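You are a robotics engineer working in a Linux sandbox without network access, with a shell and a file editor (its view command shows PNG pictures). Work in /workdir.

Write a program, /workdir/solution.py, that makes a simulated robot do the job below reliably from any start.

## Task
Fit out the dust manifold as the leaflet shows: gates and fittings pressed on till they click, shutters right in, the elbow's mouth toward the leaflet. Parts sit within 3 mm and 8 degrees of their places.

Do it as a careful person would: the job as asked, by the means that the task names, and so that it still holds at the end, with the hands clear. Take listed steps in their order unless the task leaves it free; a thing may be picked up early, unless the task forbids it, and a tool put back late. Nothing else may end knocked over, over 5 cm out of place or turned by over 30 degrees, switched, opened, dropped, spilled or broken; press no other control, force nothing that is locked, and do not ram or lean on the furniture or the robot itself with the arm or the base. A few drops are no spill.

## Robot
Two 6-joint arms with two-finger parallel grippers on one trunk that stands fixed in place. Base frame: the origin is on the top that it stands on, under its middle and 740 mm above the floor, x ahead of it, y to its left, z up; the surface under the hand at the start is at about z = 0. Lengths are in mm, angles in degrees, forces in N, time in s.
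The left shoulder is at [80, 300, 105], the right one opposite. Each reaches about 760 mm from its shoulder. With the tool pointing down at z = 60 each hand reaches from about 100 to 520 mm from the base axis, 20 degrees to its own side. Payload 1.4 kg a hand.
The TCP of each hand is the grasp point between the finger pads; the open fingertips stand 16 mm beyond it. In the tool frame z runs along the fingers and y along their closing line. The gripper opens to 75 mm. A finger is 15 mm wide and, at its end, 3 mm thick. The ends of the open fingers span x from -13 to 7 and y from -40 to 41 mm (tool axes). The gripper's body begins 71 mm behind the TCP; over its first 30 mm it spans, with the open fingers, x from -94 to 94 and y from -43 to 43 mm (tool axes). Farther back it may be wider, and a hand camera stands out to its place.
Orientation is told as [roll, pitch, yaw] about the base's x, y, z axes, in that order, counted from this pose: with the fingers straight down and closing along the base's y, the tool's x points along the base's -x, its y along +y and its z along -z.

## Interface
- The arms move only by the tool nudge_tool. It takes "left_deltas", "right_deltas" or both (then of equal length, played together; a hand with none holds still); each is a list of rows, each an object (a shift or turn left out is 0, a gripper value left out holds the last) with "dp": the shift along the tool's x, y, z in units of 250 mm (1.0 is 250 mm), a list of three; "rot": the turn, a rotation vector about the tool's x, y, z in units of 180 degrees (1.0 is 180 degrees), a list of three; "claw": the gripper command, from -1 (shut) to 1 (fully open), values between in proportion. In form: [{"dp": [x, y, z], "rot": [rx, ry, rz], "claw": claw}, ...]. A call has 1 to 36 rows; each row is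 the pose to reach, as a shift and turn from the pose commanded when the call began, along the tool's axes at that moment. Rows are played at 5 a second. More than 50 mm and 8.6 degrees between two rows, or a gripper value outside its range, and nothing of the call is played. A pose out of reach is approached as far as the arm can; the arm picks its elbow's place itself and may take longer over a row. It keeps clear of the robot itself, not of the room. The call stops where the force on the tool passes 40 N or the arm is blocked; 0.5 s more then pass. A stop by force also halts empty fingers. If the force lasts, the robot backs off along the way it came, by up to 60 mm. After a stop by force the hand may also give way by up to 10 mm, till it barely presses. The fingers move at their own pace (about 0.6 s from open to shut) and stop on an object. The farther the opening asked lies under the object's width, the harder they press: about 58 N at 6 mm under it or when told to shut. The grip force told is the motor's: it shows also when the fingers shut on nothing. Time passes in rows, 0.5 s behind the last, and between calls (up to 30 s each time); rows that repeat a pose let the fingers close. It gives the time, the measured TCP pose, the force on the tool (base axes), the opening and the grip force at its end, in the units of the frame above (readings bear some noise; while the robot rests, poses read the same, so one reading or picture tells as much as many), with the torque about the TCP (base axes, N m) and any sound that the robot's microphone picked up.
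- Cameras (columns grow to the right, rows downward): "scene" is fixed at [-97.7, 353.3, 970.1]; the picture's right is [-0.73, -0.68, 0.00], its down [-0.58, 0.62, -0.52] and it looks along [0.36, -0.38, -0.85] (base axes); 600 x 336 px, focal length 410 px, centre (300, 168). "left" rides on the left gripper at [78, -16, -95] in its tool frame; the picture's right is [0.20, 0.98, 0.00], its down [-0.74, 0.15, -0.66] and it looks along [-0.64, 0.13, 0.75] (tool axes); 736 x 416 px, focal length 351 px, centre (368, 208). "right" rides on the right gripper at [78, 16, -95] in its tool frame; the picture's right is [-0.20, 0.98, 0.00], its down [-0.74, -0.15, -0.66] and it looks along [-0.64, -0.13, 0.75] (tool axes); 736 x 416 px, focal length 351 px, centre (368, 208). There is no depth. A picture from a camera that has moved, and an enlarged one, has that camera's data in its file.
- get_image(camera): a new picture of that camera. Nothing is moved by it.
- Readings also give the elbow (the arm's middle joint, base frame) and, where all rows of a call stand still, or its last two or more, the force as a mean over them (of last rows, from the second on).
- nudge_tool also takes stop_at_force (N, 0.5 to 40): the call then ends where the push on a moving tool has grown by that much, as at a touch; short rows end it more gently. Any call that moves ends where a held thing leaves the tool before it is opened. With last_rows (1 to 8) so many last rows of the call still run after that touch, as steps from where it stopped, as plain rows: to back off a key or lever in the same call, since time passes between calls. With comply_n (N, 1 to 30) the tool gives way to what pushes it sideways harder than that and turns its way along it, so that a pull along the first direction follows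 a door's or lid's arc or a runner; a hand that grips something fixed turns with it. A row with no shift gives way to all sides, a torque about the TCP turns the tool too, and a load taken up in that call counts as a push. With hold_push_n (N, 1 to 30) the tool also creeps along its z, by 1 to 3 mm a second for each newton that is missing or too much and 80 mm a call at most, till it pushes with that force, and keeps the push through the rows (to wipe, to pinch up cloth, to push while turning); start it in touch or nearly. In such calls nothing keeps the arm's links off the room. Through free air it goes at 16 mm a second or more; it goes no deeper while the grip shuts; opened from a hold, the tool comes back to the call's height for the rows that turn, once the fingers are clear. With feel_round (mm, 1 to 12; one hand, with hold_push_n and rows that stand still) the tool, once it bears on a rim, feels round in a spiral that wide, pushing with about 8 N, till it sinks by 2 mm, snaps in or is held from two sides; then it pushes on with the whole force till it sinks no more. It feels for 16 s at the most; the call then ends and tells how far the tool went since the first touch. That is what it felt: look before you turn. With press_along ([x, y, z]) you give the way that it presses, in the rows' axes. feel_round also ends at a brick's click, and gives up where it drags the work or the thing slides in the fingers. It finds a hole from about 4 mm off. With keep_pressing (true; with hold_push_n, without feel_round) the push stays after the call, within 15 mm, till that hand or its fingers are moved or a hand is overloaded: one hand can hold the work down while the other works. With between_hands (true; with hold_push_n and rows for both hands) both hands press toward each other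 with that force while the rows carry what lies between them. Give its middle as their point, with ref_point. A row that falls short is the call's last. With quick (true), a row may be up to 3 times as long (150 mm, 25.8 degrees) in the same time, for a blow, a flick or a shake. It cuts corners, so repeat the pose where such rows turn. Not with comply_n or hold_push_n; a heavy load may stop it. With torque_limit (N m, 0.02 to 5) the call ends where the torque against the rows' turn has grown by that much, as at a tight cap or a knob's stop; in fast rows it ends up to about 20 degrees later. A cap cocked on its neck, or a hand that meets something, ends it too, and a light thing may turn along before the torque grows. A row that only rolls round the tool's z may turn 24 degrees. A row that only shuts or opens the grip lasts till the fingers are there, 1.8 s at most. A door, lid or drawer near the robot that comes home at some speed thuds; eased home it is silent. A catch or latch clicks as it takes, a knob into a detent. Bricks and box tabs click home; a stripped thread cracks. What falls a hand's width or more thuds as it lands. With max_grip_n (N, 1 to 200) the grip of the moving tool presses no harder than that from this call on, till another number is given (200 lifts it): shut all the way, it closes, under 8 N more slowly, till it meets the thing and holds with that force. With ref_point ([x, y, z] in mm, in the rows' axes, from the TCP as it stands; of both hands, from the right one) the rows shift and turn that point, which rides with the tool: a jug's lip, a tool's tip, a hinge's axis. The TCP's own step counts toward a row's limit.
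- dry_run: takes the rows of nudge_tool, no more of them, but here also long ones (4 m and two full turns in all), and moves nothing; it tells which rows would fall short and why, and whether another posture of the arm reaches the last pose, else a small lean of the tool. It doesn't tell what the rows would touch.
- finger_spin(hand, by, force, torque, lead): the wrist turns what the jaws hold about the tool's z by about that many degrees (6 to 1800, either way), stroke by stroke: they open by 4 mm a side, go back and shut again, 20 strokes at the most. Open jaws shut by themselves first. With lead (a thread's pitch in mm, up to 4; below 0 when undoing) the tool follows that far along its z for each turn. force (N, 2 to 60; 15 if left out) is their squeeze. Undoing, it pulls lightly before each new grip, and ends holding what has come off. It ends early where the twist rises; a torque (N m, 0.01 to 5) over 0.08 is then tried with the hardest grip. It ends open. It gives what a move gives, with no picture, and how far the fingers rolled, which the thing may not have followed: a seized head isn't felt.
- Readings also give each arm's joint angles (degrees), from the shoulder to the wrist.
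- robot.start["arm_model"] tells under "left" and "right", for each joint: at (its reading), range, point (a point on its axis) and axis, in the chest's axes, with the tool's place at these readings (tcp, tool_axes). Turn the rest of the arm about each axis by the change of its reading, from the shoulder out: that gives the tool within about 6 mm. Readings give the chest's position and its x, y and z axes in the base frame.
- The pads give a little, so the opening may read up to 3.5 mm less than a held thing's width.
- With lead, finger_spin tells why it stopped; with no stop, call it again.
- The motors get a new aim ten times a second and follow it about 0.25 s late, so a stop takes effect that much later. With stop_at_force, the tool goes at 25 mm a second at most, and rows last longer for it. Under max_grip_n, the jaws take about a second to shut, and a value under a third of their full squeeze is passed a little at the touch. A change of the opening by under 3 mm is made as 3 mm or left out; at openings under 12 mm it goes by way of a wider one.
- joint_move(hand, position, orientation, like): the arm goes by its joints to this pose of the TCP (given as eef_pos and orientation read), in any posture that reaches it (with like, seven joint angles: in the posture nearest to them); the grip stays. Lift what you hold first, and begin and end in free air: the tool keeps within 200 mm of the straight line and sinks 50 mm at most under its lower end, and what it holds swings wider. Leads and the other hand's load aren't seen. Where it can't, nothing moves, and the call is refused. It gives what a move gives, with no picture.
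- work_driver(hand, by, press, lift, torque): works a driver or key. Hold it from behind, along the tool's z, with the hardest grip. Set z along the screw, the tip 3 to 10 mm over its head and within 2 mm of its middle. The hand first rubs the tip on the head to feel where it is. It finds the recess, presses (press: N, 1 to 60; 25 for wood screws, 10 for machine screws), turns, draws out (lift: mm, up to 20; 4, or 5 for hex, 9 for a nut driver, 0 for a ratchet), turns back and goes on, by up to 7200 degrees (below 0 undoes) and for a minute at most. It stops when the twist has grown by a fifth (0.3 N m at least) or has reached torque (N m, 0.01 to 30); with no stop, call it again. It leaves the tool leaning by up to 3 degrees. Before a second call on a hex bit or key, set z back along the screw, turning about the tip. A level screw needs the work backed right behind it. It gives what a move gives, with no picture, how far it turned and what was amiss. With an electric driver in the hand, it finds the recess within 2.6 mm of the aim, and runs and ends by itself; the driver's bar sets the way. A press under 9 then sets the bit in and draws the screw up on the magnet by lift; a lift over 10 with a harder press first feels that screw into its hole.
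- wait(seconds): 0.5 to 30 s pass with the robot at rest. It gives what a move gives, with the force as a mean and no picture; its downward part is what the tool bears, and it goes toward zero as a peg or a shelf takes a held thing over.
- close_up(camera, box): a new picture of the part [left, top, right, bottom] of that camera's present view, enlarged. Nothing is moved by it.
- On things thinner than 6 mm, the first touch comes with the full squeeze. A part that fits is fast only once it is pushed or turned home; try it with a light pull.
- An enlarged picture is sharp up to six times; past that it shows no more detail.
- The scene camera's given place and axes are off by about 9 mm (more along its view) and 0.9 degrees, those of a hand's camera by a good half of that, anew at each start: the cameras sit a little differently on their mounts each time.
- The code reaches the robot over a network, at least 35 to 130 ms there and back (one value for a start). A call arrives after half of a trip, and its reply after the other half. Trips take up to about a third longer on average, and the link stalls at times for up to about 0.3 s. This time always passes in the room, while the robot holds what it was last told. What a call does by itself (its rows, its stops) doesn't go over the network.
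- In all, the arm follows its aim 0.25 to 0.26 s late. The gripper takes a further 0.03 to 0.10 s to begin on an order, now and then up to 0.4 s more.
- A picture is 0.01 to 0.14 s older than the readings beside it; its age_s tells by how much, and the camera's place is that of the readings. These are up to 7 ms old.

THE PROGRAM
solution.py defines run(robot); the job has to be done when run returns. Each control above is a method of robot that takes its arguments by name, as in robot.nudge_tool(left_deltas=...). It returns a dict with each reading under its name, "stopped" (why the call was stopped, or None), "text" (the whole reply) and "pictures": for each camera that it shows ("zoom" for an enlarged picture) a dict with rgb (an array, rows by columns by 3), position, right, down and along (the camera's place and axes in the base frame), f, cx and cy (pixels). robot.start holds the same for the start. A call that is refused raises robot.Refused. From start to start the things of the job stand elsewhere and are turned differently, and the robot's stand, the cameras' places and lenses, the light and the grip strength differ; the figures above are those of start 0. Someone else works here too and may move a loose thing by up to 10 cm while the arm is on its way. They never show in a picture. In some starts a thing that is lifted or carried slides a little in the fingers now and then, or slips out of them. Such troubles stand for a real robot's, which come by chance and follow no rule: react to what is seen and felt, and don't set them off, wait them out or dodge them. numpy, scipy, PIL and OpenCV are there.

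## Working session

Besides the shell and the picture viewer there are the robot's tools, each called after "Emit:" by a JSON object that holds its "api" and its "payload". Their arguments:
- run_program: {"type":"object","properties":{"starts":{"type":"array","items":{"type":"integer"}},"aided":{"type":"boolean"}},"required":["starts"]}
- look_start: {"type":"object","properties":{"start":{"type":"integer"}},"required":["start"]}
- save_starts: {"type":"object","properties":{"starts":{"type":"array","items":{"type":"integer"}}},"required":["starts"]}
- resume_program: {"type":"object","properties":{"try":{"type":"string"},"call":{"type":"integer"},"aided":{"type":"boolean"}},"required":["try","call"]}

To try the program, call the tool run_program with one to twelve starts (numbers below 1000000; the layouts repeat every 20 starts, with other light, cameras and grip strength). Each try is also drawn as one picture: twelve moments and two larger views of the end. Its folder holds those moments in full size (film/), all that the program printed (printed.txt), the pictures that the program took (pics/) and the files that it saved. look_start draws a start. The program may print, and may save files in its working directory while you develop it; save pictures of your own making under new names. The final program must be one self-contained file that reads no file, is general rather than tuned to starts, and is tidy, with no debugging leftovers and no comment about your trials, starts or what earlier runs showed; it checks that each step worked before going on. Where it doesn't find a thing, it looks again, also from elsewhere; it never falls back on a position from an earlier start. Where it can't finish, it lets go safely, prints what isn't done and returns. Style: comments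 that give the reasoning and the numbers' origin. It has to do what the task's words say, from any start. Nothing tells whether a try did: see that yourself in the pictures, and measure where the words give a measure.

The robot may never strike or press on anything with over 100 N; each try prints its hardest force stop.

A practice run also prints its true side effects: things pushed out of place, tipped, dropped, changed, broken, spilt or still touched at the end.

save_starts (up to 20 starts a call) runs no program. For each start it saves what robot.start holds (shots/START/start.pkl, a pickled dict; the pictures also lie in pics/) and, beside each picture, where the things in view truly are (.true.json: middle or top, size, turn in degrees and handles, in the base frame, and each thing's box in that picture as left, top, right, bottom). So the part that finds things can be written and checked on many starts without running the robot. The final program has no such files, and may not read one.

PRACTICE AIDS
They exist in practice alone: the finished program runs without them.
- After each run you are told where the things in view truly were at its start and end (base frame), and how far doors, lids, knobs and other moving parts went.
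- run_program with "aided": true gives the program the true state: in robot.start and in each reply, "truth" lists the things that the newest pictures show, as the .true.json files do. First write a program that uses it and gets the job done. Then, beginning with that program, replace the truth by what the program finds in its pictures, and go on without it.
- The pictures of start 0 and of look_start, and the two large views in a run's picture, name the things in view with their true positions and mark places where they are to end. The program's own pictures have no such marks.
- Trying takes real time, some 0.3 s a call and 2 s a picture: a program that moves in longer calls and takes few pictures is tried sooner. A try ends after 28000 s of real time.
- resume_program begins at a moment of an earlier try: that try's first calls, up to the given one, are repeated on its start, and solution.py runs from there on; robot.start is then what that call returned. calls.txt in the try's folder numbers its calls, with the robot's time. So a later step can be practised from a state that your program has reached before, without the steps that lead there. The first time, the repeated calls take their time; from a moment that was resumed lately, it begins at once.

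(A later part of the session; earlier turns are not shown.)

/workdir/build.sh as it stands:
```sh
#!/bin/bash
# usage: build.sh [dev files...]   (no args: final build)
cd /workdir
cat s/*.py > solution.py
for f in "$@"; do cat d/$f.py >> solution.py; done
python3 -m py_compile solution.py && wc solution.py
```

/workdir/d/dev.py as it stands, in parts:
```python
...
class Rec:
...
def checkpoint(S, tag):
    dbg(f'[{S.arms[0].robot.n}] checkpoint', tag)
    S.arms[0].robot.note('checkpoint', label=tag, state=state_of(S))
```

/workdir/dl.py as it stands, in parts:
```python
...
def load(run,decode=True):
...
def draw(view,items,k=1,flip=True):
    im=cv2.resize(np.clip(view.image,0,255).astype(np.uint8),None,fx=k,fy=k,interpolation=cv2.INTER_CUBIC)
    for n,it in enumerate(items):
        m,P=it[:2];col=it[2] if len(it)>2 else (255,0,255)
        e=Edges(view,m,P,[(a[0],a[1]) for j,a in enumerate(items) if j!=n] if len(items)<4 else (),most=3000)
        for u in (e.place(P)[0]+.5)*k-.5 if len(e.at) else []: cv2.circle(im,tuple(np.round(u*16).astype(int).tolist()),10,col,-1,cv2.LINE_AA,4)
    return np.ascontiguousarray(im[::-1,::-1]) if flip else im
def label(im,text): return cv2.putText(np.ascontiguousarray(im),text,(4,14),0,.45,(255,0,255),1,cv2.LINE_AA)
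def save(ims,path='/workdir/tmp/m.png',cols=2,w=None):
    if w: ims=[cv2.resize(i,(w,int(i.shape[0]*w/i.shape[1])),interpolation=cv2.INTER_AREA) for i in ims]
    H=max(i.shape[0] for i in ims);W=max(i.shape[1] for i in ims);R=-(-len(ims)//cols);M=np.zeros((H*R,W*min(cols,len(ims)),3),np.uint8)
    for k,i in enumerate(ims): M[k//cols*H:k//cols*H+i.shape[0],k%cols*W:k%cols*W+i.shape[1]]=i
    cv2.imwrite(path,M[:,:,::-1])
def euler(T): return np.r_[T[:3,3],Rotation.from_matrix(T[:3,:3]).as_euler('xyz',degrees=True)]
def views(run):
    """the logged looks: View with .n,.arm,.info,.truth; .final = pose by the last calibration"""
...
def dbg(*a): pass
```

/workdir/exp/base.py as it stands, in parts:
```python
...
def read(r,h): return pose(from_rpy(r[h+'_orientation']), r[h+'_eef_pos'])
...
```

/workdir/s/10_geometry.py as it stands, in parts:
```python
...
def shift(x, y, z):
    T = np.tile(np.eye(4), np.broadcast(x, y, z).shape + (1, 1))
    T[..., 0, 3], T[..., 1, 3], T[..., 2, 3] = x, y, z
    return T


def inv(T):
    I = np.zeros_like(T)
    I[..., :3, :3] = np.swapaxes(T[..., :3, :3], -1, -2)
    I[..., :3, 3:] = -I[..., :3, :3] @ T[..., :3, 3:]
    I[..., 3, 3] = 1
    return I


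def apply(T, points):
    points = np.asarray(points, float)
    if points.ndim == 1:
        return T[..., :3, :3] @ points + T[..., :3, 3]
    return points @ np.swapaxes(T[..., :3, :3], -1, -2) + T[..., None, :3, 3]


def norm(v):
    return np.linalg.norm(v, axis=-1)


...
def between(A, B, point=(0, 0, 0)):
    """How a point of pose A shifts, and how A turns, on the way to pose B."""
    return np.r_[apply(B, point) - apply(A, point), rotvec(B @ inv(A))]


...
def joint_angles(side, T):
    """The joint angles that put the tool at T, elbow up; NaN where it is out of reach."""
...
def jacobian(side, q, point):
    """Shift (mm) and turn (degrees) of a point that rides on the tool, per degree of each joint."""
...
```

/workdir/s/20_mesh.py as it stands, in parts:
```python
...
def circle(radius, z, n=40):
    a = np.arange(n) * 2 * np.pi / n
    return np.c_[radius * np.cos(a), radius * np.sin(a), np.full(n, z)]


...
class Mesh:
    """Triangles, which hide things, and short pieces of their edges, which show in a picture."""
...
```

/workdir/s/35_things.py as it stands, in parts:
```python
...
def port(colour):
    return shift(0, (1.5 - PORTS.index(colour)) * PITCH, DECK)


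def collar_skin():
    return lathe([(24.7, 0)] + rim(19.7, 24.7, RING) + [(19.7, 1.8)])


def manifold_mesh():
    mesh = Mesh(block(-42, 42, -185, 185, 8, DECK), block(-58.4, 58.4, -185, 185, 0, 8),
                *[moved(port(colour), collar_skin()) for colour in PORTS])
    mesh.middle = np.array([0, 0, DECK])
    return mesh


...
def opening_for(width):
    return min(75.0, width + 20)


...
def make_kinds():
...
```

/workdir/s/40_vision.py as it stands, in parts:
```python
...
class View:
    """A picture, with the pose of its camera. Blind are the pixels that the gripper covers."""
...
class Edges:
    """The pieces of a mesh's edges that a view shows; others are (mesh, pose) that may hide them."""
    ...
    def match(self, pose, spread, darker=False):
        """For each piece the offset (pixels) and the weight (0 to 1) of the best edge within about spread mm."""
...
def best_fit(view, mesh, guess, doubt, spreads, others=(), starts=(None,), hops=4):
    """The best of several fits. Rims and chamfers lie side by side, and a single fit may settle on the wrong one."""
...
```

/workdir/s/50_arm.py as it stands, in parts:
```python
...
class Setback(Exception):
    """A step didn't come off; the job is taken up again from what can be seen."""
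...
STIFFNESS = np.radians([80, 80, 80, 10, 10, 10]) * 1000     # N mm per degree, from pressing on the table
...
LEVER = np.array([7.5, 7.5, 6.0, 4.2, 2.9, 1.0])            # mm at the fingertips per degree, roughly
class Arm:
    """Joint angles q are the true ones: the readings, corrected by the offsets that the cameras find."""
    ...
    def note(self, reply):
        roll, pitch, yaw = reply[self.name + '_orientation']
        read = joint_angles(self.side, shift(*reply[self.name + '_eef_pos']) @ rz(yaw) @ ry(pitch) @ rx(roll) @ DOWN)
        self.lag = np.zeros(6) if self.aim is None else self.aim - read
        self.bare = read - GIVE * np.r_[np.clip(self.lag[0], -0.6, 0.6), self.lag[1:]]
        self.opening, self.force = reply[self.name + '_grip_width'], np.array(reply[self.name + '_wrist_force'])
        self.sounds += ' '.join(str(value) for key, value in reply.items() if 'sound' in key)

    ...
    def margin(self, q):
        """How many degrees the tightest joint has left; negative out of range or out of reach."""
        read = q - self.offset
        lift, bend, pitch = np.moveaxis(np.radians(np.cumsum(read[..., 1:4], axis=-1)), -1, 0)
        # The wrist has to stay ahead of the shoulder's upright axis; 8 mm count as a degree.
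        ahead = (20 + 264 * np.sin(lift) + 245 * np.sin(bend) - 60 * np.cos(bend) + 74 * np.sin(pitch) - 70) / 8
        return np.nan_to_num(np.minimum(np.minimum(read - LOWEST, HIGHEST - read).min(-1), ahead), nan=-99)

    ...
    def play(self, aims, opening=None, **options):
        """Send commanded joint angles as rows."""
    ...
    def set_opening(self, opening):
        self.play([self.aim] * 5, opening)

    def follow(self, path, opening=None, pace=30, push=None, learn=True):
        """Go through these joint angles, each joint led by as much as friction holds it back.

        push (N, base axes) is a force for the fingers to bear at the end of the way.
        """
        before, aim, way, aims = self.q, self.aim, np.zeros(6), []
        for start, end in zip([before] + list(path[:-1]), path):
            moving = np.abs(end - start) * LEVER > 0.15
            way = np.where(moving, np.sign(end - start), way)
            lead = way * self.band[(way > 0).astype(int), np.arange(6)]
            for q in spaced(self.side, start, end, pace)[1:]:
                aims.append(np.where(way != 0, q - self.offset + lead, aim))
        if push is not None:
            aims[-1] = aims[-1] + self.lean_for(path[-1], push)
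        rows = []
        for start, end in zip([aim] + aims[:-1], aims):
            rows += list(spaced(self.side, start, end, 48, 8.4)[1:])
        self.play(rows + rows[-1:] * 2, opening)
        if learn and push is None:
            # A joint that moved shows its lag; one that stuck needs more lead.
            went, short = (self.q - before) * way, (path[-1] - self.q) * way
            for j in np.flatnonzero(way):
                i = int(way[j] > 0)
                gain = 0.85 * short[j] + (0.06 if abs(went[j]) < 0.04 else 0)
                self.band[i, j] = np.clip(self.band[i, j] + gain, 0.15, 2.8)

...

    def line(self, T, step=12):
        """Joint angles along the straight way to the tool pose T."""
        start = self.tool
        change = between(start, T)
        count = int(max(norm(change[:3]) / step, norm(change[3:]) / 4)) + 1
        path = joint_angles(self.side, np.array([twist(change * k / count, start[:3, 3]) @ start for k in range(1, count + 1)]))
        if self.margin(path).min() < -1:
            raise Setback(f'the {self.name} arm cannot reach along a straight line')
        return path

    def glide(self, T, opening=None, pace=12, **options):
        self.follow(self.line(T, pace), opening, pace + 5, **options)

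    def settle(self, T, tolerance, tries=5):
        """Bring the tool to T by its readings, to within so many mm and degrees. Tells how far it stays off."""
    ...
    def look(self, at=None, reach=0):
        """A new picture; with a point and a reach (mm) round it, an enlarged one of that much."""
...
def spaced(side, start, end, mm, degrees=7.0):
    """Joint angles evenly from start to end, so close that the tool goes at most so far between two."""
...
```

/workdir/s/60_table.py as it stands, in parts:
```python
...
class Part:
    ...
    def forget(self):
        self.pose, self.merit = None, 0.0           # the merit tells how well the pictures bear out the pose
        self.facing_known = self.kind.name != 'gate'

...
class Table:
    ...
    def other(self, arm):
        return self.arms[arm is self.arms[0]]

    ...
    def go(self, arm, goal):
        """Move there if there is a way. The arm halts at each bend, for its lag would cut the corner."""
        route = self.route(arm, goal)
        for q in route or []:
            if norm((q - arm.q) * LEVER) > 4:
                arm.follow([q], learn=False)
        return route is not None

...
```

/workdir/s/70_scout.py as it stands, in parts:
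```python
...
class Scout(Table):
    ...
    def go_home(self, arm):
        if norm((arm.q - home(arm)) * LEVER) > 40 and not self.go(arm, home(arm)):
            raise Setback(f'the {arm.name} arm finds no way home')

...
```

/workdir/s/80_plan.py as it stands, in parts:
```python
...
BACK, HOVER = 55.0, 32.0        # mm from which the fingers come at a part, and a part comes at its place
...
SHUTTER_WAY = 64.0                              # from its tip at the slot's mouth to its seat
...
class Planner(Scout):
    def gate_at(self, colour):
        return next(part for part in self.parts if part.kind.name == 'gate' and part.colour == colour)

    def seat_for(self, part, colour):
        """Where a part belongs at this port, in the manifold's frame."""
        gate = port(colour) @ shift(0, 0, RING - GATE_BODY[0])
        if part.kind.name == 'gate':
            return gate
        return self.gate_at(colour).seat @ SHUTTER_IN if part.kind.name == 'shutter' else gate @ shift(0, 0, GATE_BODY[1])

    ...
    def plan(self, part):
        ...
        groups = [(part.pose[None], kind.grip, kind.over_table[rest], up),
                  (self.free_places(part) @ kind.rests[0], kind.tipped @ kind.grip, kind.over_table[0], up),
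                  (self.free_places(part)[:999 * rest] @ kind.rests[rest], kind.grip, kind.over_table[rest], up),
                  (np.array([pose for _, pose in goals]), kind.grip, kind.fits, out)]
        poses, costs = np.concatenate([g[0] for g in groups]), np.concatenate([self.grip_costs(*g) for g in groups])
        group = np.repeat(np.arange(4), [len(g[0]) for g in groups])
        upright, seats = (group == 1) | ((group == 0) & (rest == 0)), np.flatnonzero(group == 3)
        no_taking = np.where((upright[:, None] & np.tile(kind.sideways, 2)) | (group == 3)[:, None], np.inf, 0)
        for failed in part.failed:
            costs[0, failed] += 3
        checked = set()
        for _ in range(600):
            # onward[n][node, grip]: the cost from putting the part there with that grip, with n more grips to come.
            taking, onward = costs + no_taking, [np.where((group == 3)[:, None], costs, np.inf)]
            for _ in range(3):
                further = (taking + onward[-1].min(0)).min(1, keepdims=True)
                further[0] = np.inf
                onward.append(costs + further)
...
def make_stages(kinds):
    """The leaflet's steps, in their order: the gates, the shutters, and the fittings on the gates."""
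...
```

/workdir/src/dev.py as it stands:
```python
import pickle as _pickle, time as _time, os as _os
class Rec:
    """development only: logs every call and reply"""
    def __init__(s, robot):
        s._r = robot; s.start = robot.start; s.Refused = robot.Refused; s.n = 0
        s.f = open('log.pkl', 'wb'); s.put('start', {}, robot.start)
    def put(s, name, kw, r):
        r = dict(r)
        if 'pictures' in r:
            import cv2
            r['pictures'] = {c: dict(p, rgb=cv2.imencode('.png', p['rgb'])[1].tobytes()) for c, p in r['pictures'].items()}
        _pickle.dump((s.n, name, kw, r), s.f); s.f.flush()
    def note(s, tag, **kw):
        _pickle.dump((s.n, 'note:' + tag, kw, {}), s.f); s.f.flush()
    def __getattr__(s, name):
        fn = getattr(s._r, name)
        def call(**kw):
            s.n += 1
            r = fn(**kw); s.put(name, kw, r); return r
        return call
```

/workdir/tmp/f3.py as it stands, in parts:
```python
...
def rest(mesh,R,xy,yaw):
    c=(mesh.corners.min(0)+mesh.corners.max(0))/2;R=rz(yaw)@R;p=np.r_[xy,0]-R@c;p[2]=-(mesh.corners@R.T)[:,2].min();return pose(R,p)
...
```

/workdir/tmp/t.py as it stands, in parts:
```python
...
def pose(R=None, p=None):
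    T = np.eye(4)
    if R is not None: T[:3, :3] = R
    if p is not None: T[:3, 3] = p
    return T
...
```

```bash
cd /workdir && python3 - <<'EOF'
p='s/50_arm.py';s=open(p).read()
a=s.index("    def follow(");b=s.index("    def line(")
s=s[:a]+'''    def leads(self, path, pace):
        """Commands for going through these joint angles, each joint led by as much as friction holds it back."""
        aims, way = [], np.zeros(6)
        for start, end in zip([self.q] + list(path[:-1]), path):
            way = np.where(np.abs(end - start) * LEVER > 0.15, np.sign(end - start), way)
            lead = way * self.band[(way > 0).astype(int), np.arange(6)]
            aims += [np.where(way != 0, q - self.offset + lead, self.aim) for q in spaced(self.side, start, end, pace)[1:]]
        return aims, way

    def sweep(self, aims, opening=None, pace=48):
        """Send the commands in rows of at most pace mm, and let the arm come to rest."""
        rows = [row for start, end in zip([self.aim] + aims[:-1], aims) for row in spaced(self.side, start, end, pace, 8.4)[1:]]
        self.play(rows + rows[-1:] * 2, opening)

    def follow(self, path, opening=None, pace=30, learn=True):
        before, (aims, way) = self.q, self.leads(path, pace)
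        self.sweep(aims, opening)
        if learn:
            # A joint that moved shows its lag; one that stuck needs more lead.
            went, short = (self.q - before) * way, (path[-1] - self.q) * way
            for j in np.flatnonzero(way):
                i = int(way[j] > 0)
                gain = 0.85 * short[j] + (0.06 if abs(went[j]) < 0.04 else 0)
                self.band[i, j] = np.clip(self.band[i, j] + gain, 0.15, 2.8)

    def press(self, T, force, pace=6):
        """Go to T and lead the command so far beyond it that the fingertips would push with this force there."""
        path = self.line(T, pace)
        aims = self.leads(path, pace + 3)[0]
        torque = np.degrees(jacobian(self.side, path[-1], apply(T, (0, 0, 8)))[:3].T @ force)
        self.sweep(aims + [aims[-1] + torque / STIFFNESS], pace=pace + 6)

    def relax(self):
        """Take the command back to where the arm is, so that it neither pushes nor jumps when the fingers open."""
        self.sweep([self.bare], pace=15)

'''+s[b:]
s=s.replace('''    def glide(self, T, opening=None, pace=12, **options):
        self.follow(self.line(T, pace), opening, pace + 5, **options)
''','''    def glide(self, T, pace=12, learn=True):
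        self.follow(self.line(T, pace), None, pace + 5, learn)
''')
open(p,'w').write(s)
EOF
cat > s/85_work.py <<'EOF'
# ---------------------------------------------------------------------------------------------
# Taking parts, putting them down, and fitting them.

FINE = (1.6, 1.1, 0.8, 0.55, 0.4)               # spreads (mm) for a fit whose guess is good
DEPTH = 15.0                                    # how far a push fit goes in


class Worker(Planner):
    def __init__(self, arms, parts):
        super().__init__(arms, parts)
        self.collar = Mesh(collar_skin())

    def reach(self, arm, tool):
        q = joint_angles(arm.side, tool)
        if arm.margin(q) < 0 or not self.go(arm, q):
            raise Setback(f'the {arm.name} arm finds no way')

    def refind(self, arm, part, doubt):
        """Fit a loose part anew in a picture from close by. Tells whether it is there."""
        view = arm.look()
        starts = [None] + [shift(*step) @ part.pose for step in circle(doubt, 0, 4) if doubt > 5]
        fit = best_fit(view, part.kind.mesh, part.pose, (doubt, doubt, doubt * 0.7, 1.5, 1.5, doubt), (doubt / 2, 2.4) + FINE, starts=starts)
        dbg(f'[{view.n}] refind {part}', between(part.pose, fit.pose, part.kind.mesh.middle), f'{fit.outline:.2f} {fit.score:.2f} {fit.count}')
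        show(view, 'refind', [(part.kind.mesh, fit.pose)])
        if fit.outline > 0.33:
            part.pose = fit.pose
        return fit.outline > 0.33

    def pick(self, move):
        arm, part = move.arm, move.part
        self.go_home(self.other(arm))
        arm.set_opening(opening_for(move.width))
        self.reach(arm, part.pose @ move.grip @ shift(0, 0, -BACK))
        for doubt, back in ((9, 14), (3, 0)):
            if not self.refind(arm, part, doubt):
                part.forget()
                raise Setback(f'the {part} is not where it was')
            miss = arm.settle(part.pose @ move.grip @ shift(0, 0, -back), 3 if back else 1.3)
            dbg('  settled', miss)
        arm.part, arm.grip = part, inv(arm.tool) @ part.pose
        arm.set_opening(0)
        dbg('  width', arm.opening, move.width, 'grip off', between(arm.grip, inv(move.grip), part.kind.mesh.middle))
        if not -5 < arm.opening - move.width < 3:
            raise Setback(f'the fingers missed the {part}')
        arm.grip = shift(0, -apply(arm.grip, apply(move.grip, (0, 0, 8)))[1], 0) @ arm.grip
        arm.glide(shift(0, 0, HOVER) @ arm.tool, learn=False)
        self.measure_grip(arm, self.look_at_load(arm), 3)

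    def look_at_load(self, arm):
        return arm.look(apply(arm.tool @ arm.grip, arm.part.kind.mesh.middle), 55)

    def measure_grip(self, arm, view, doubt, others=()):
        mesh = arm.part.kind.mesh
        fit = best_fit(view, mesh, arm.tool @ arm.grip, (doubt,) * 6, (2.4,) + FINE, others)
        dbg(f'[{view.n}] in hand', between(arm.tool @ arm.grip, fit.pose, mesh.middle), f'{fit.outline:.2f} {fit.score:.2f} {fit.count}')
        show(view, 'hand', [(mesh, fit.pose)])
        arm.grip = inv(arm.tool) @ fit.pose
        return fit

    def let_go(self, arm, width):
        arm.relax()
        arm.set_opening(opening_for(width))
        arm.part = None

    def withdraw(self, arm):
        arm.glide(arm.tool @ shift(0, 0, -BACK), learn=False)

    def put_down(self, move):
        arm, part = move.arm, move.part
        tool = move.release @ inv(arm.grip)
        self.reach(arm, shift(0, 0, HOVER) @ tool)
        arm.settle(shift(0, 0, 10) @ tool, 2.5)
        arm.press(shift(0, 0, -3) @ tool, np.array([0, 0, -1.0]))
        dbg('  put down', between(tool, arm.tool), 'lag', arm.lag, arm.force)
        self.let_go(arm, move.width)
        part.pose = move.target
        self.withdraw(arm)
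        if not self.refind(arm, part, 9):
            part.forget()

    def sight_joint(self, arm, seat, colour):
        """Measure the held part and its seat in one picture. Gives the seat's pose."""
        part = arm.part
        mesh, host = (self.collar, port(colour)) if part.kind.name == 'gate' else (self.gate_at(colour).kind.mesh, self.gate_at(colour).seat)
        inside = inv(host) @ self.seat_for(part, colour)
        host = seat @ inv(inside)
        view = arm.look(apply(host, (0, 0, 25 if part.kind.name != 'gate' else 22)), 50)
        fit = best_fit(view, mesh, host, (3, 3, 3, 0.3, 0.3, 0.5), (2.4,) + FINE, [(part.kind.mesh, arm.tool @ arm.grip)])
        dbg(f'[{view.n}] host', between(host, fit.pose), f'{fit.outline:.2f} {fit.score:.2f} {fit.count}')
        held = self.measure_grip(arm, view, 1.5, [(mesh, fit.pose)])
        show(view, 'joint', [(mesh, fit.pose), (part.kind.mesh, held.pose)])
        seat = fit.pose @ inside
        dbg('   part from seat', euler(inv(seat) @ held.pose))
        return seat

    def line_up(self, arm, seat, colour, off, tip):
        """Bring the held part to seat @ off by the camera. Gives the seat's pose as last seen."""
        for _ in range(6):
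            seat = self.sight_joint(arm, seat, colour)
            miss = between(arm.tool @ arm.grip, seat @ off, tip)
            if norm(miss[:3]) < 0.9 and norm(miss[3:]) < 1.0:
                break
            dbg('  settled', arm.settle(seat @ off @ inv(arm.grip), 0.5))
        return seat

    def press_on(self, move):
        arm, part, seat = move.arm, move.part, move.target
        self.reach(arm, shift(0, 0, HOVER) @ seat @ inv(arm.grip))
        seat = self.line_up(arm, seat, move.port, shift(0, 0, DEPTH + 3), (0, 0, 0))
        for force in (0, 6, 12, 18, 24, 30):
            arm.sounds = ''
            arm.press(seat @ inv(arm.grip), np.array([0, 0, -force]))
            dbg('  pressed', force, euler(inv(seat) @ arm.tool @ arm.grip), 'F', arm.force, 'lag', arm.lag, arm.sounds)
            clicked = 'click' in arm.sounds
            seat = self.sight_joint(arm, seat, move.port)
            if clicked:
                break
        self.let_go(arm, move.width)
        part.port, part.seat = move.port, self.seat_for(part, move.port)
        self.withdraw(arm)
        arm.look(seat[:3, 3], 50)

    def slide_in(self, move):
        arm, part, seat = move.arm, move.part, move.target
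        self.reach(arm, seat @ shift(-SHUTTER_WAY - 15, 0, 0) @ inv(arm.grip))
        seat = self.line_up(arm, seat, move.port, shift(-SHUTTER_WAY - 3, 0, 0), (76, 0, 2))
        for short, force in ((SHUTTER_WAY - 10, 0), (30, 0), (0, 0), (0, 8), (0, 16)):
            arm.sounds = ''
            arm.press(seat @ shift(-short, 0, 0) @ inv(arm.grip), force * seat[:3, 0])
            dbg('  pushed', short, force, euler(inv(seat) @ arm.tool @ arm.grip), 'F', arm.force, 'lag', arm.lag, arm.sounds)
            seat = self.sight_joint(arm, seat, move.port)
        self.let_go(arm, move.width)
        part.port, part.seat = move.port, self.seat_for(part, move.port)
        self.withdraw(arm)
        arm.look(seat[:3, 3], 50)

    def carry_out(self, move):
        dbg(f'== {move.part} {move.arm.name} lean {move.part.kind.lean[move.choice % len(move.part.kind.grip)]} width {move.width} to', move.port, euler(move.target))
        self.pick(move)
        if move.port is None:
            self.put_down(move)
        elif move.part.kind.name == 'shutter':
            self.slide_in(move)
        else:
            self.press_on(move)


EOF
python3 - <<'EOF'
p='/workdir/s/80_plan.py';s=open(p).read()
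s=s.replace("        for failed in part.failed:\n","        costs[seats] += np.tile((kind.lean - 24) / 20, 2) ** 2          # with this lean the camera sees the joint best\n        for failed in part.failed:\n")
open(p,'w').write(s)
EOF
cat >> d/dev.py <<'EOF'
def show(view, tag, items):
    _robot.note('show', view=view.n, label=tag, poses=[(getattr(m, 'name', None), P) for m, P in items], camera=view.pose)
def named(W):
    for p in W.parts: p.kind.mesh.name = p.kind.name
    W.collar.name, W.mesh.name = 'collar', 'manifold'
def resumed(robot, blob):
    import base64, zlib
    st = _pickle.loads(zlib.decompress(base64.b64decode(blob))); robot.n = st['n']; arms = []
    stages = make_stages(make_kinds()); parts = sum(stages, [])
    for s in st['arms']:
        a = Arm.__new__(Arm); vars(a).update(s); a.robot = robot; a.part = None if s['held'] is None else parts[s['held']]
        a.lens = View(dict(f=s['f'], cx=368, cy=208, rgb=np.zeros((416, 736, 3), np.uint8)), np.eye(4)); arms.append(a)
    W = Worker(arms, parts)
    for p, s in zip(parts, st['parts']): vars(p).update(s)
    W.calibration.values, W.calibration.mounts, W.calibration.sightings, W.leaflet = st['values'], st['mounts'], st['sightings'], st['leaflet']
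    W.random.bit_generator.state = st['random']
    vars(W).update(st.get('extra', {}))
    return W, stages
EOF
cat > d/go.py <<'EOF'
def run(robot):
    global _robot
    _robot = robot = Rec(robot); t0 = _time.time()
    W, stages = resumed(robot, BLOB); named(W)
    count = 0
    try:
        for stage in stages:
            while count < MOVES and (todo := [p for p in stage if not p.fitted]):
                move = min((m for m in map(W.plan, todo) if m), key=lambda m: m.cost)
                W.carry_out(move); count += 1
                checkpoint(W, f'{move.part} {move.port}')
    except Setback as e: print('setback', e)
    print('done', robot.n, robot.t, _time.time() - t0, _time.process_time())
EOF
cat > res.py <<'EOF'
# usage: res.py RUN [checkpoint call or -1] [moves] : writes d/blob.py, builds, prints the call to resume at
import sys;exec(open('/workdir/dl.py').read())
import base64,zlib
C=[e[2] for e in load(sys.argv[1],False) if e[1]=='note:checkpoint'];n=int(sys.argv[2]) if len(sys.argv)>2 else -1
c=[c for c in C if n<0 or c['state']['n']<=n][-1]
open('/workdir/d/blob.py','w').write(f"BLOB={base64.b64encode(zlib.compress(pickle.dumps(c['state'])))!r}\nMOVES={sys.argv[3] if len(sys.argv)>3 else 99}\n")
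os.system('/workdir/build.sh dev blob '+(sys.argv[4] if len(sys.argv)>4 else 'go'));print('resume',sys.argv[1],'at',c['state']['n'],c['label'])
EOF
cat > sh.py <<'EOF'
# usage: sh.py RUN first last [labels] [cols] : montage of the fits shown
import sys;exec(open('/workdir/dl.py').read())
K=make_kinds();M={k:v.mesh for k,v in K.items()};M['collar']=Mesh(collar_skin());M['manifold']=manifold_mesh()
a,b=int(sys.argv[2]),int(sys.argv[3]);L=load(sys.argv[1],False);labels=sys.argv[4].split(',') if len(sys.argv)>4 and sys.argv[4]!='all' else None
S={e[2]['view']:e[2] for e in L if e[1]=='note:show'};ims=[]
for v in views(sys.argv[1]):
    s=S.get(v.n,dict(label='look',poses=[]))
    if a<=v.n<=b and (labels is None or s['label'] in labels):
        ims.append(label(cv2.resize(draw(v,[(M[n],P,c) for (n,P),c in zip(s['poses'],[(255,0,255),(0,255,255),(0,255,0)])]),(736,416)),f"{v.n} {s['label']}"))
cols=int(sys.argv[5]) if len(sys.argv)>5 else 3
print(len(ims));save(ims[:cols*cols+cols],cols=cols,w=min(736,1800//cols))
EOF
python3 res.py 013_start1 -1 2; tail -2 runs/013_start1/calls.txt
```

```text
  1753  11844 101409 solution.py
resume 013_start1 at 81 survey
80 176.5 s close_up
81 182.1 s nudge_tool
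```

Emit:
{"api": "resume_program", "payload": {"try": "013_start1", "call": 81, "aided": true}}

```text
start 1: the program ran to its end; ended at 378 s after 141 calls; force stops 0; side effects: none; picture: runs/014_start1/film.png
truly, at the start (base frame, mm): gate shutter middle [271.0, 31.0, 10.0], turned -110.0 degrees; gate shutter middle [265.0, -89.0, 10.0], turned -77.0 degrees; gate shutter middle [244.0, 349.0, 10.0], turned 33.0 degrees; gate shutter middle [323.0, -339.0, 10.0], turned -58.0 degrees; red blast gate middle [345.0, -177.0, 25.0], turned -157.0 degrees; black elbow middle [522.0, 278.0, 23.0], turned 101.0 degrees; yellow blast gate middle [366.0, -13.0, 25.0], turned -94.0 degrees; grey reducer middle [484.0, -423.0, 21.0], turned 38.0 degrees; green blast gate middle [245.0, -192.0, 25.0], turned 126.0 degrees; ribbed hose cuff middle [231.0, 238.0, 27.0], turned -167.0 degrees; blue blast gate middle [357.0, 170.0, 25.0], turned 168.0 degrees; blanking cap middle [267.0, -489.0, 12.0], turned -75.0 degrees; pointed infill middle [380.0, -546.0, 10.0], turned 0.0 degrees; pointed infill middle [500.0, -546.0, 10.0], turned 0.0 degrees; under bar middle [438.0, -596.0, 10.0], turned 0.0 degrees; leaflet middle [656.0, -70.0, 133.0], turned -89.0 degrees
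truly, at the end (base frame, mm): gate shutter middle [271.0, 31.0, 10.0], turned -110.0 degrees; gate shutter middle [265.0, -89.0, 10.0], turned -77.0 degrees; gate shutter middle [244.0, 349.0, 10.0], turned 33.0 degrees; gate shutter middle [323.0, -339.0, 10.0], turned -58.0 degrees; red blast gate middle [470.0, 85.0, 82.0], turned -90.0 degrees; black elbow middle [522.0, 278.0, 23.0], turned 101.0 degrees; yellow blast gate middle [470.0, -5.0, 82.0], turned -90.0 degrees; grey reducer middle [484.0, -423.0, 21.0], turned 38.0 degrees; green blast gate middle [245.0, -192.0, 25.0], turned 126.0 degrees; ribbed hose cuff middle [231.0, 238.0, 27.0], turned -167.0 degrees; blue blast gate middle [357.0, 170.0, 25.0], turned 168.0 degrees; blanking cap middle [267.0, -489.0, 12.0], turned -75.0 degrees; leaflet middle [656.0, -70.0, 133.0], turned -89.0 degrees; pointed infill middle [380.0, -546.0, 10.0], turned 0.0 degrees; halved infill middle [265.0, -630.0, 10.0], turned -90.0 degrees; under bar middle [438.0, -596.0, 10.0], turned 0.0 degrees
  [145] heard: snap
  [215] heard: snap
done 222 378.1 196.5344843864441 10.986840497
```

```bash
cd /workdir && cat runs/014_start1/debug.txt | cut -c1-200 | head -80; python3 sh.py 014 82 150 all 4
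```

```text
== yellow gate right lean 30 width 56 to yellow [471.08  -9.9   55.2    0.     0.    -0.55]
[85] refind yellow gate [0.24 0.16 0.15 0.17 0.22 0.14] 0.61 0.53 322
  settled 2.4591735492441047
[87] refind yellow gate [-1.07  0.42  0.33 -0.23  0.13 -0.04] 0.62 0.57 306
  settled 3.347187174931145
  width 55.5 56 grip off [-1.34  2.54 -1.67 -0.58 -0.3   0.39]
[95] in hand [ 0.63 -0.25  0.06 -0.29  0.02 -0.28] 0.68 0.62 280
[99] host [-1.96  0.98  2.67 -0.02 -0.04  0.01] 0.58 0.60 216
[99] in hand [-0.2   0.06  0.09  0.08  0.07  0.22] 0.72 0.58 174
   part from seat [ 0.13 -1.36 27.55 -0.3   0.36  0.43]
  settled 2.575738891172597
[105] host [ 0.38 -0.68 -0.36 -0.01  0.03 -0.  ] 0.58 0.61 161
[105] in hand [ 0.07 -0.07 -0.03 -0.09  0.2  -0.16] 0.74 0.60 205
   part from seat [-2.47 -0.37 19.73 -0.34  0.33  0.03]
  settled 1.5666507530309415
[111] host [ 0.02  0.1  -0.24 -0.02  0.02 -0.01] 0.59 0.62 154
[111] in hand [ 0.08 -0.   -0.07 -0.    0.03 -0.01] 0.75 0.62 218
   part from seat [-0.07 -1.28 17.04 -0.19  0.1  -0.24]
  settled 1.1065208787362681
[117] host [-0.13  0.72 -0.05  0.03  0.01 -0.01] 0.59 0.63 165
[117] in hand [-0.   -0.01  0.02  0.01 -0.02 -0.01] 0.75 0.61 213
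   part from seat [ 1.15 -0.9  17.65  0.36 -0.14  0.05]
  settled 3.5871141916044715
[123] host [ 0.24 -0.7  -0.31 -0.    0.04 -0.  ] 0.60 0.62 169
[123] in hand [ 0.   -0.02  0.03  0.01 -0.03 -0.06] 0.76 0.62 215
   part from seat [ 2.75 -0.76 16.86 -0.07 -0.18 -0.56]
  settled 1.9509056008673475
[129] host [ 0.11 -0.4   0.4  -0.04  0.03 -0.  ] 0.60 0.62 165
[129] in hand [-0.01  0.02  0.01 -0.06  0.04 -0.05] 0.74 0.61 206
   part from seat [ 0.05 -1.5  18.3  -0.19  0.08 -0.13]
  settled 4.979152023018884
  pressed 0 [ 1.14 -0.67  3.26  0.03 -0.06 -0.18] F [-1.5  0.8  0.3] lag [-0.4   1.24  1.2  -1.34 -0.99  0.57] 
[136] host [-0.89  0.56  1.64  0.    0.03 -0.  ] 0.61 0.66 41
[136] in hand [ 0.18 -0.01  0.09  0.1  -0.38  0.11] 0.72 0.63 257
   part from seat [ 2.38 -1.18  1.71  0.13 -0.47 -0.07]
  pressed 6 [ 1.88  1.09 -1.24  0.16 -0.21  0.2 ] F [ 0.2 -2.5  4.9] lag [ 0.6   3.1   0.03  3.63  1.3  -0.93] 
[138] host [ 0.37  1.16 -0.4   0.   -0.01 -0.  ] 0.62 0.67 32
[138] in hand [ 0.02 -0.   -0.    0.06  0.01 -0.05] 0.71 0.62 259
   part from seat [ 1.54 -0.05 -0.84  0.21 -0.2   0.16]
  pressed 12 [ 1.5   0.33 -0.62 -0.15  0.   -0.1 ] F [-0.3 -1.2  9.8] lag [ 0.58  4.74  2.09  5.05  0.9  -0.67] 
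[140] host [ 0.19  0.47  0.17 -0.   -0.   -0.  ] 0.62 0.68 32
[140] in hand [ 0.05  0.01 -0.    0.02 -0.05  0.05] 0.70 0.63 259
   part from seat [ 1.39 -0.13 -0.79 -0.13 -0.05 -0.05]
  pressed 18 [ 0.51 -0.13 -1.09 -0.01 -0.21  0.06] F [ 2.7  0.6 13.9] lag [ 0.56  4.12  3.8   6.67  3.16 -0.66] 
[142] host [-0.66 -0.19 -0.42 -0.   -0.    0.  ] 0.62 0.68 32
[142] in hand [-0.04 -0.    0.02 -0.02  0.04 -0.02] 0.71 0.62 258
   part from seat [ 1.1   0.05 -0.65 -0.02 -0.17  0.04]
  pressed 24 [ 1.3   0.45 -0.39  0.07 -0.19 -0.07] F [ 3.   0.3 15.1] lag [ 0.58  5.81  4.09 10.1   3.97 -0.45] 
[144] host [ 0.32  0.66  0.31 -0.   -0.    0.  ] 0.62 0.67 32
[144] in hand [ 0.03  0.02 -0.01  0.01 -0.    0.04] 0.71 0.62 259
   part from seat [ 1.02 -0.19 -0.72  0.08 -0.19 -0.03]
  pressed 30 [-0.07 -1.05 -8.19 -0.59  1.15  0.12] F [-0.4 -3.6 26.1] lag [ 0.77  9.81  6.05 11.56  7.77 -0.5 ] 
[146] host [ 1.55  0.04  1.88 -0.    0.01 -0.  ] 0.00 0.00 0
[146] in hand [ 0.02  0.    0.12  0.28 -0.86 -0.02] 0.56 0.58 281
   part from seat [-1.23 -0.97 -9.97 -0.31  0.29  0.1 ]
[150] checkpoint yellow gate yellow
== red gate left lean 30 width 56 to red [471.95  80.09  55.2    0.     0.    -0.55]
[156] refind red gate [ 1.53 -1.12 -0.85 -0.12  0.3   0.33] 0.72 0.57 319
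  settled 6.727729455455154
[162] refind red gate [-1.76  0.23 -0.08 -0.02  0.04  0.07] 0.73 0.63 303
  settled 0.5193464163469506
  width 55.5 56 grip off [-0.43  0.04 -0.29  0.13 -0.11 -0.25]
[167] in hand [ 0.29  0.11  1.12 -0.5  -0.32  0.4 ] 0.75 0.65 274
[171] host [-3.01  1.78 -1.86  0.14 -0.11 -0.01] 0.67 0.65 234
[171] in hand [-0.28 -0.08  0.09 -0.17  0.14 -0.31] 0.77 0.66 170
   part from seat [ 2.31  0.   26.27  0.01  1.04 -0.12]
  settled 1.4706469461873137
[177] host [ 1.1  -0.08 -0.94  0.09 -0.05 -0.  ] 0.64 0.68 158
[177] in hand [ 0.19  0.05 -0.01  0.24  0.04  0.1 ] 0.80 0.69 209
   part from seat [-1.9   0.88 17.92  0.17  0.36  0.09]
  settled 2.54830171618662
[183] host [ 0.16  0.33 -0.01  0.06 -0.04  0.  ] 0.67 0.70 157
[183] in hand [ 0.06  0.01 -0.02 -0.01 -0.04  0.04] 0.80 0.69 210
   part from seat [ 0.24  1.39 16.09  0.08  0.36  0.1 ]
  settled 1.5756083725690508
[189] host [-0.3  -0.31  0.35  0.08 -0.07 -0.  ] 0.65 0.67 178
[189] in hand [-0.09 -0.02  0.03  0.05  0.06  0.02] 0.79 0.66 188
   part from seat [ 0.53 -0.73 18.78  0.03 -0.02  0.14]
  settled 2.683122797228265
[195] host [-0.02 -0.38 -0.34  0.03 -0.02  0.01] 0.64 0.69 149
16
```

View /workdir/tmp/m.png

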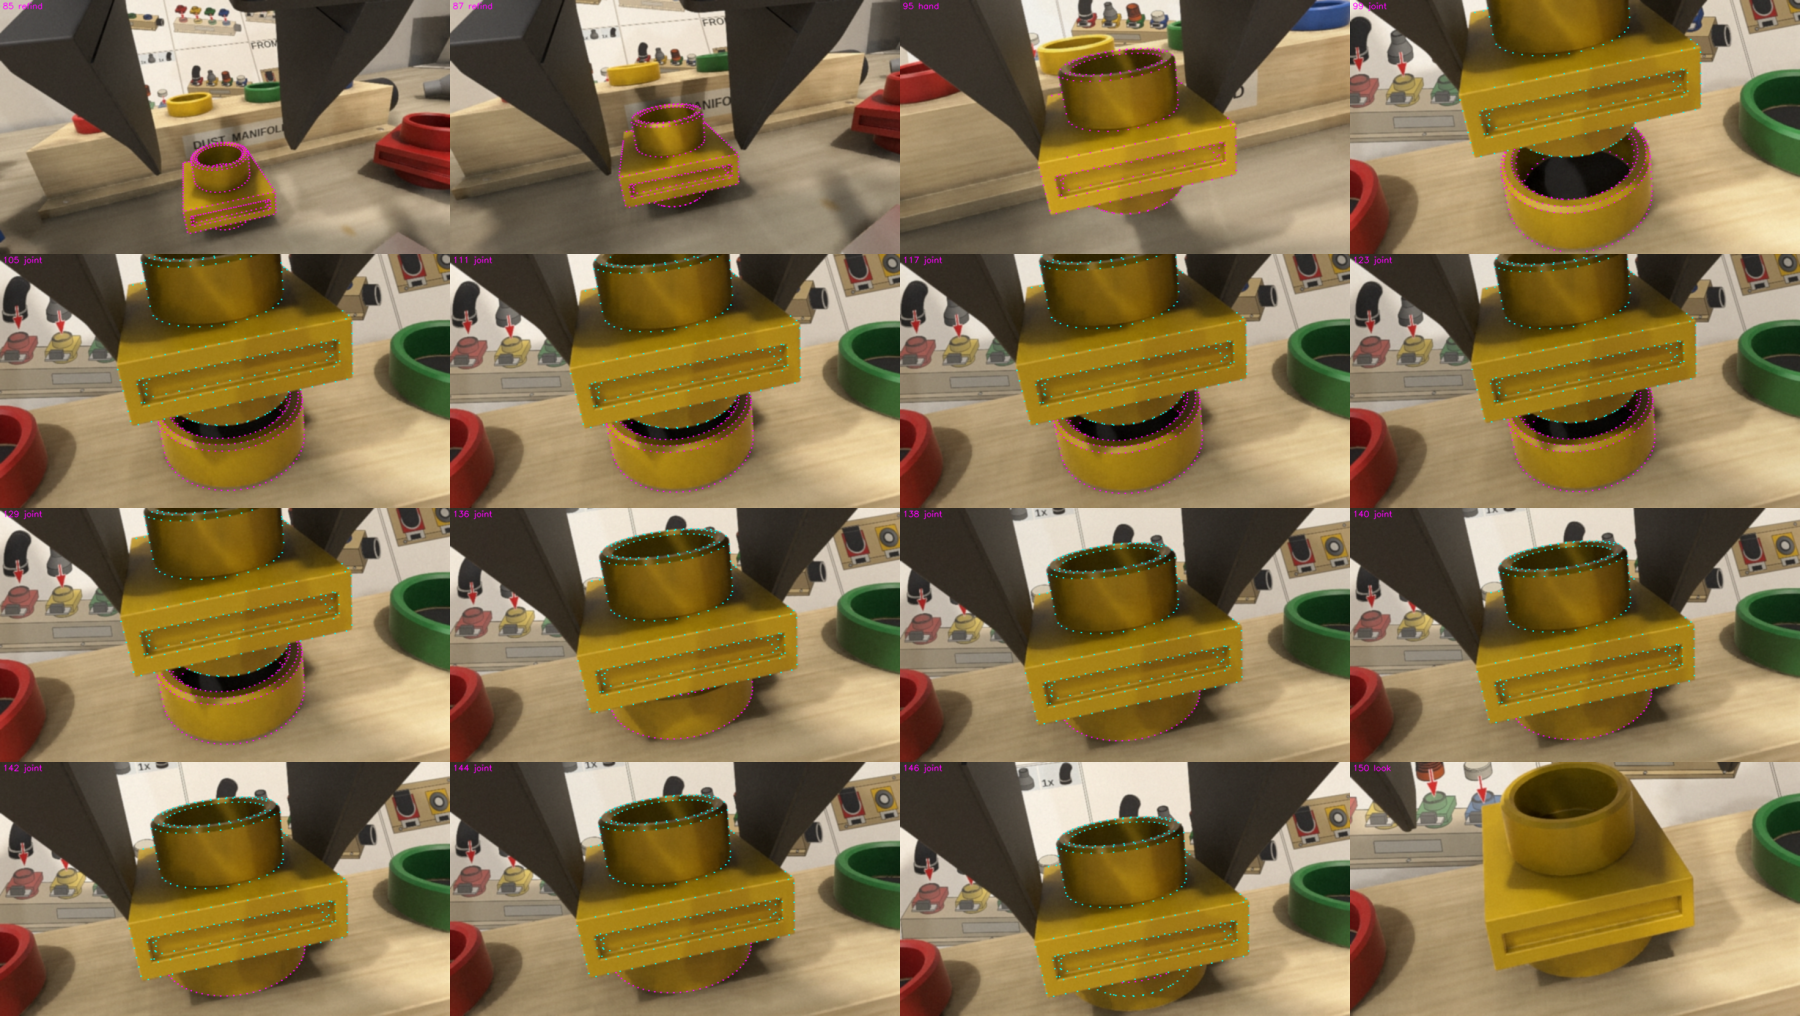

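```bash
cd /workdir && grep -A22 "pressed 0" runs/014_start1/debug.txt | tail -n 24 | grep -v "in hand" | cut -c1-160; cat > tmp/t32.py <<'EOF'
exec(open('/workdir/dl.py').read())
K=make_kinds();g=K['gate'].mesh;C=Mesh(collar_skin());L=load('014',False)
S={e[2]['view']:e[2] for e in L if e[1]=='note:show'};V={v.n:v for v in views('014')};ims=[]
for n in (136,144,146,150):
    v=V[n];P=S[n]['poses'][1][1] if n in S else shift(471,-9,55)
    f=best_fit(v,g,P,(4,4,4,2,2,2),(2.4,1.6,1.1,.8,.55,.4),hops=8);P=f.pose;r=[]
    for dz in np.arange(-10,8,.25):
        H=P@shift(0,0,-0.7-dz);e=Edges(v,C,H,[(g,P)]);low=e.at[:,2]<.1
        r.append((e.match(H,.3)[1][low].mean() if low.any() else 0,dz))
    s,dz=max(r);print(n,f.score,s,dz)
    ims.append(label(draw(v,[(g,P,(0,255,255)),(C,P@shift(0,0,-.7-dz))]),str(n)))
save(ims,cols=2)
EOF
python3 tmp/t32.py
```

```text
--
  pressed 0 [ 0.97  0.2   1.35  0.11 -0.69  0.4 ] F [ 1.1 -0.6  0.3] lag [ 0.5   1.04  0.58 -0.3   0.31  0.62] 
[208] host [-0.02 -0.36  0.74 -0.01  0.   -0.  ] 0.64 0.70 35
   part from seat [ 1.28  0.56  0.65  0.05 -0.94  0.38]
  pressed 6 [ 1.08 -0.4   0.22  0.11 -0.4   0.14] F [-0.8  1.6  5.1] lag [ 0.48  2.52  0.55  2.95 -1.51 -0.84] 
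[210] host [ 0.05 -0.58  0.27 -0.01 -0.    0.  ] 0.62 0.68 34
   part from seat [ 1.05  0.17 -0.05  0.08 -0.46  0.18]
  pressed 12 [ 1.19 -0.09 -0.3  -0.09 -0.16 -0.02] F [-1.6  0.5 11.2] lag [ 0.33  4.25  1.93  5.27 -1.82 -0.68] 
[212] host [ 0.16 -0.21  0.01 -0.01 -0.   -0.  ] 0.62 0.68 33
   part from seat [ 1.    0.14 -0.33 -0.04 -0.07 -0.07]
  pressed 18 [ 0.16 -0.11 -0.25 -0.36 -0.48  0.45] F [ 3.1 -1.8 13.6] lag [-0.31  3.73  4.05  8.27 -1.4   0.4 ] 
[214] host [-0.36 -0.38 -0.12 -0.01  0.   -0.  ] 0.64 0.69 33
   part from seat [ 0.52  0.26 -0.13 -0.38 -0.5   0.44]
  pressed 24 [ 0.35  0.01 -3.55  0.16  0.36 -0.1 ] F [-2.5  3.3 20.4] lag [-0.37  7.39  4.73  9.82 -3.17 -0.62] 
[216] host [-1.08 -0.32 -1.99 -0.01 -0.01 -0.  ] 0.64 0.70 32
   part from seat [ 1.34  0.3  -1.51  0.03  0.57 -0.08]
  pressed 30 [ 1.5   0.66 -0.35 -0.16 -0.86 -0.01] F [ 3.7 -1.6 25.4] lag [-0.36  7.42  6.41 12.56 -3.02  1.01] 
[218] host [ 0.    0.46  0.81 -0.    0.   -0.  ] 0.65 0.70 33
136 0.5804094979164438 0.6225406250920696 -10.0
144 0.5756214382035006 0.6405296875262058 0.25
146 0.5787266777982698 0.573013480148542 -0.25
150 0.5961081909411702 0.6303369162560494 -0.25
```

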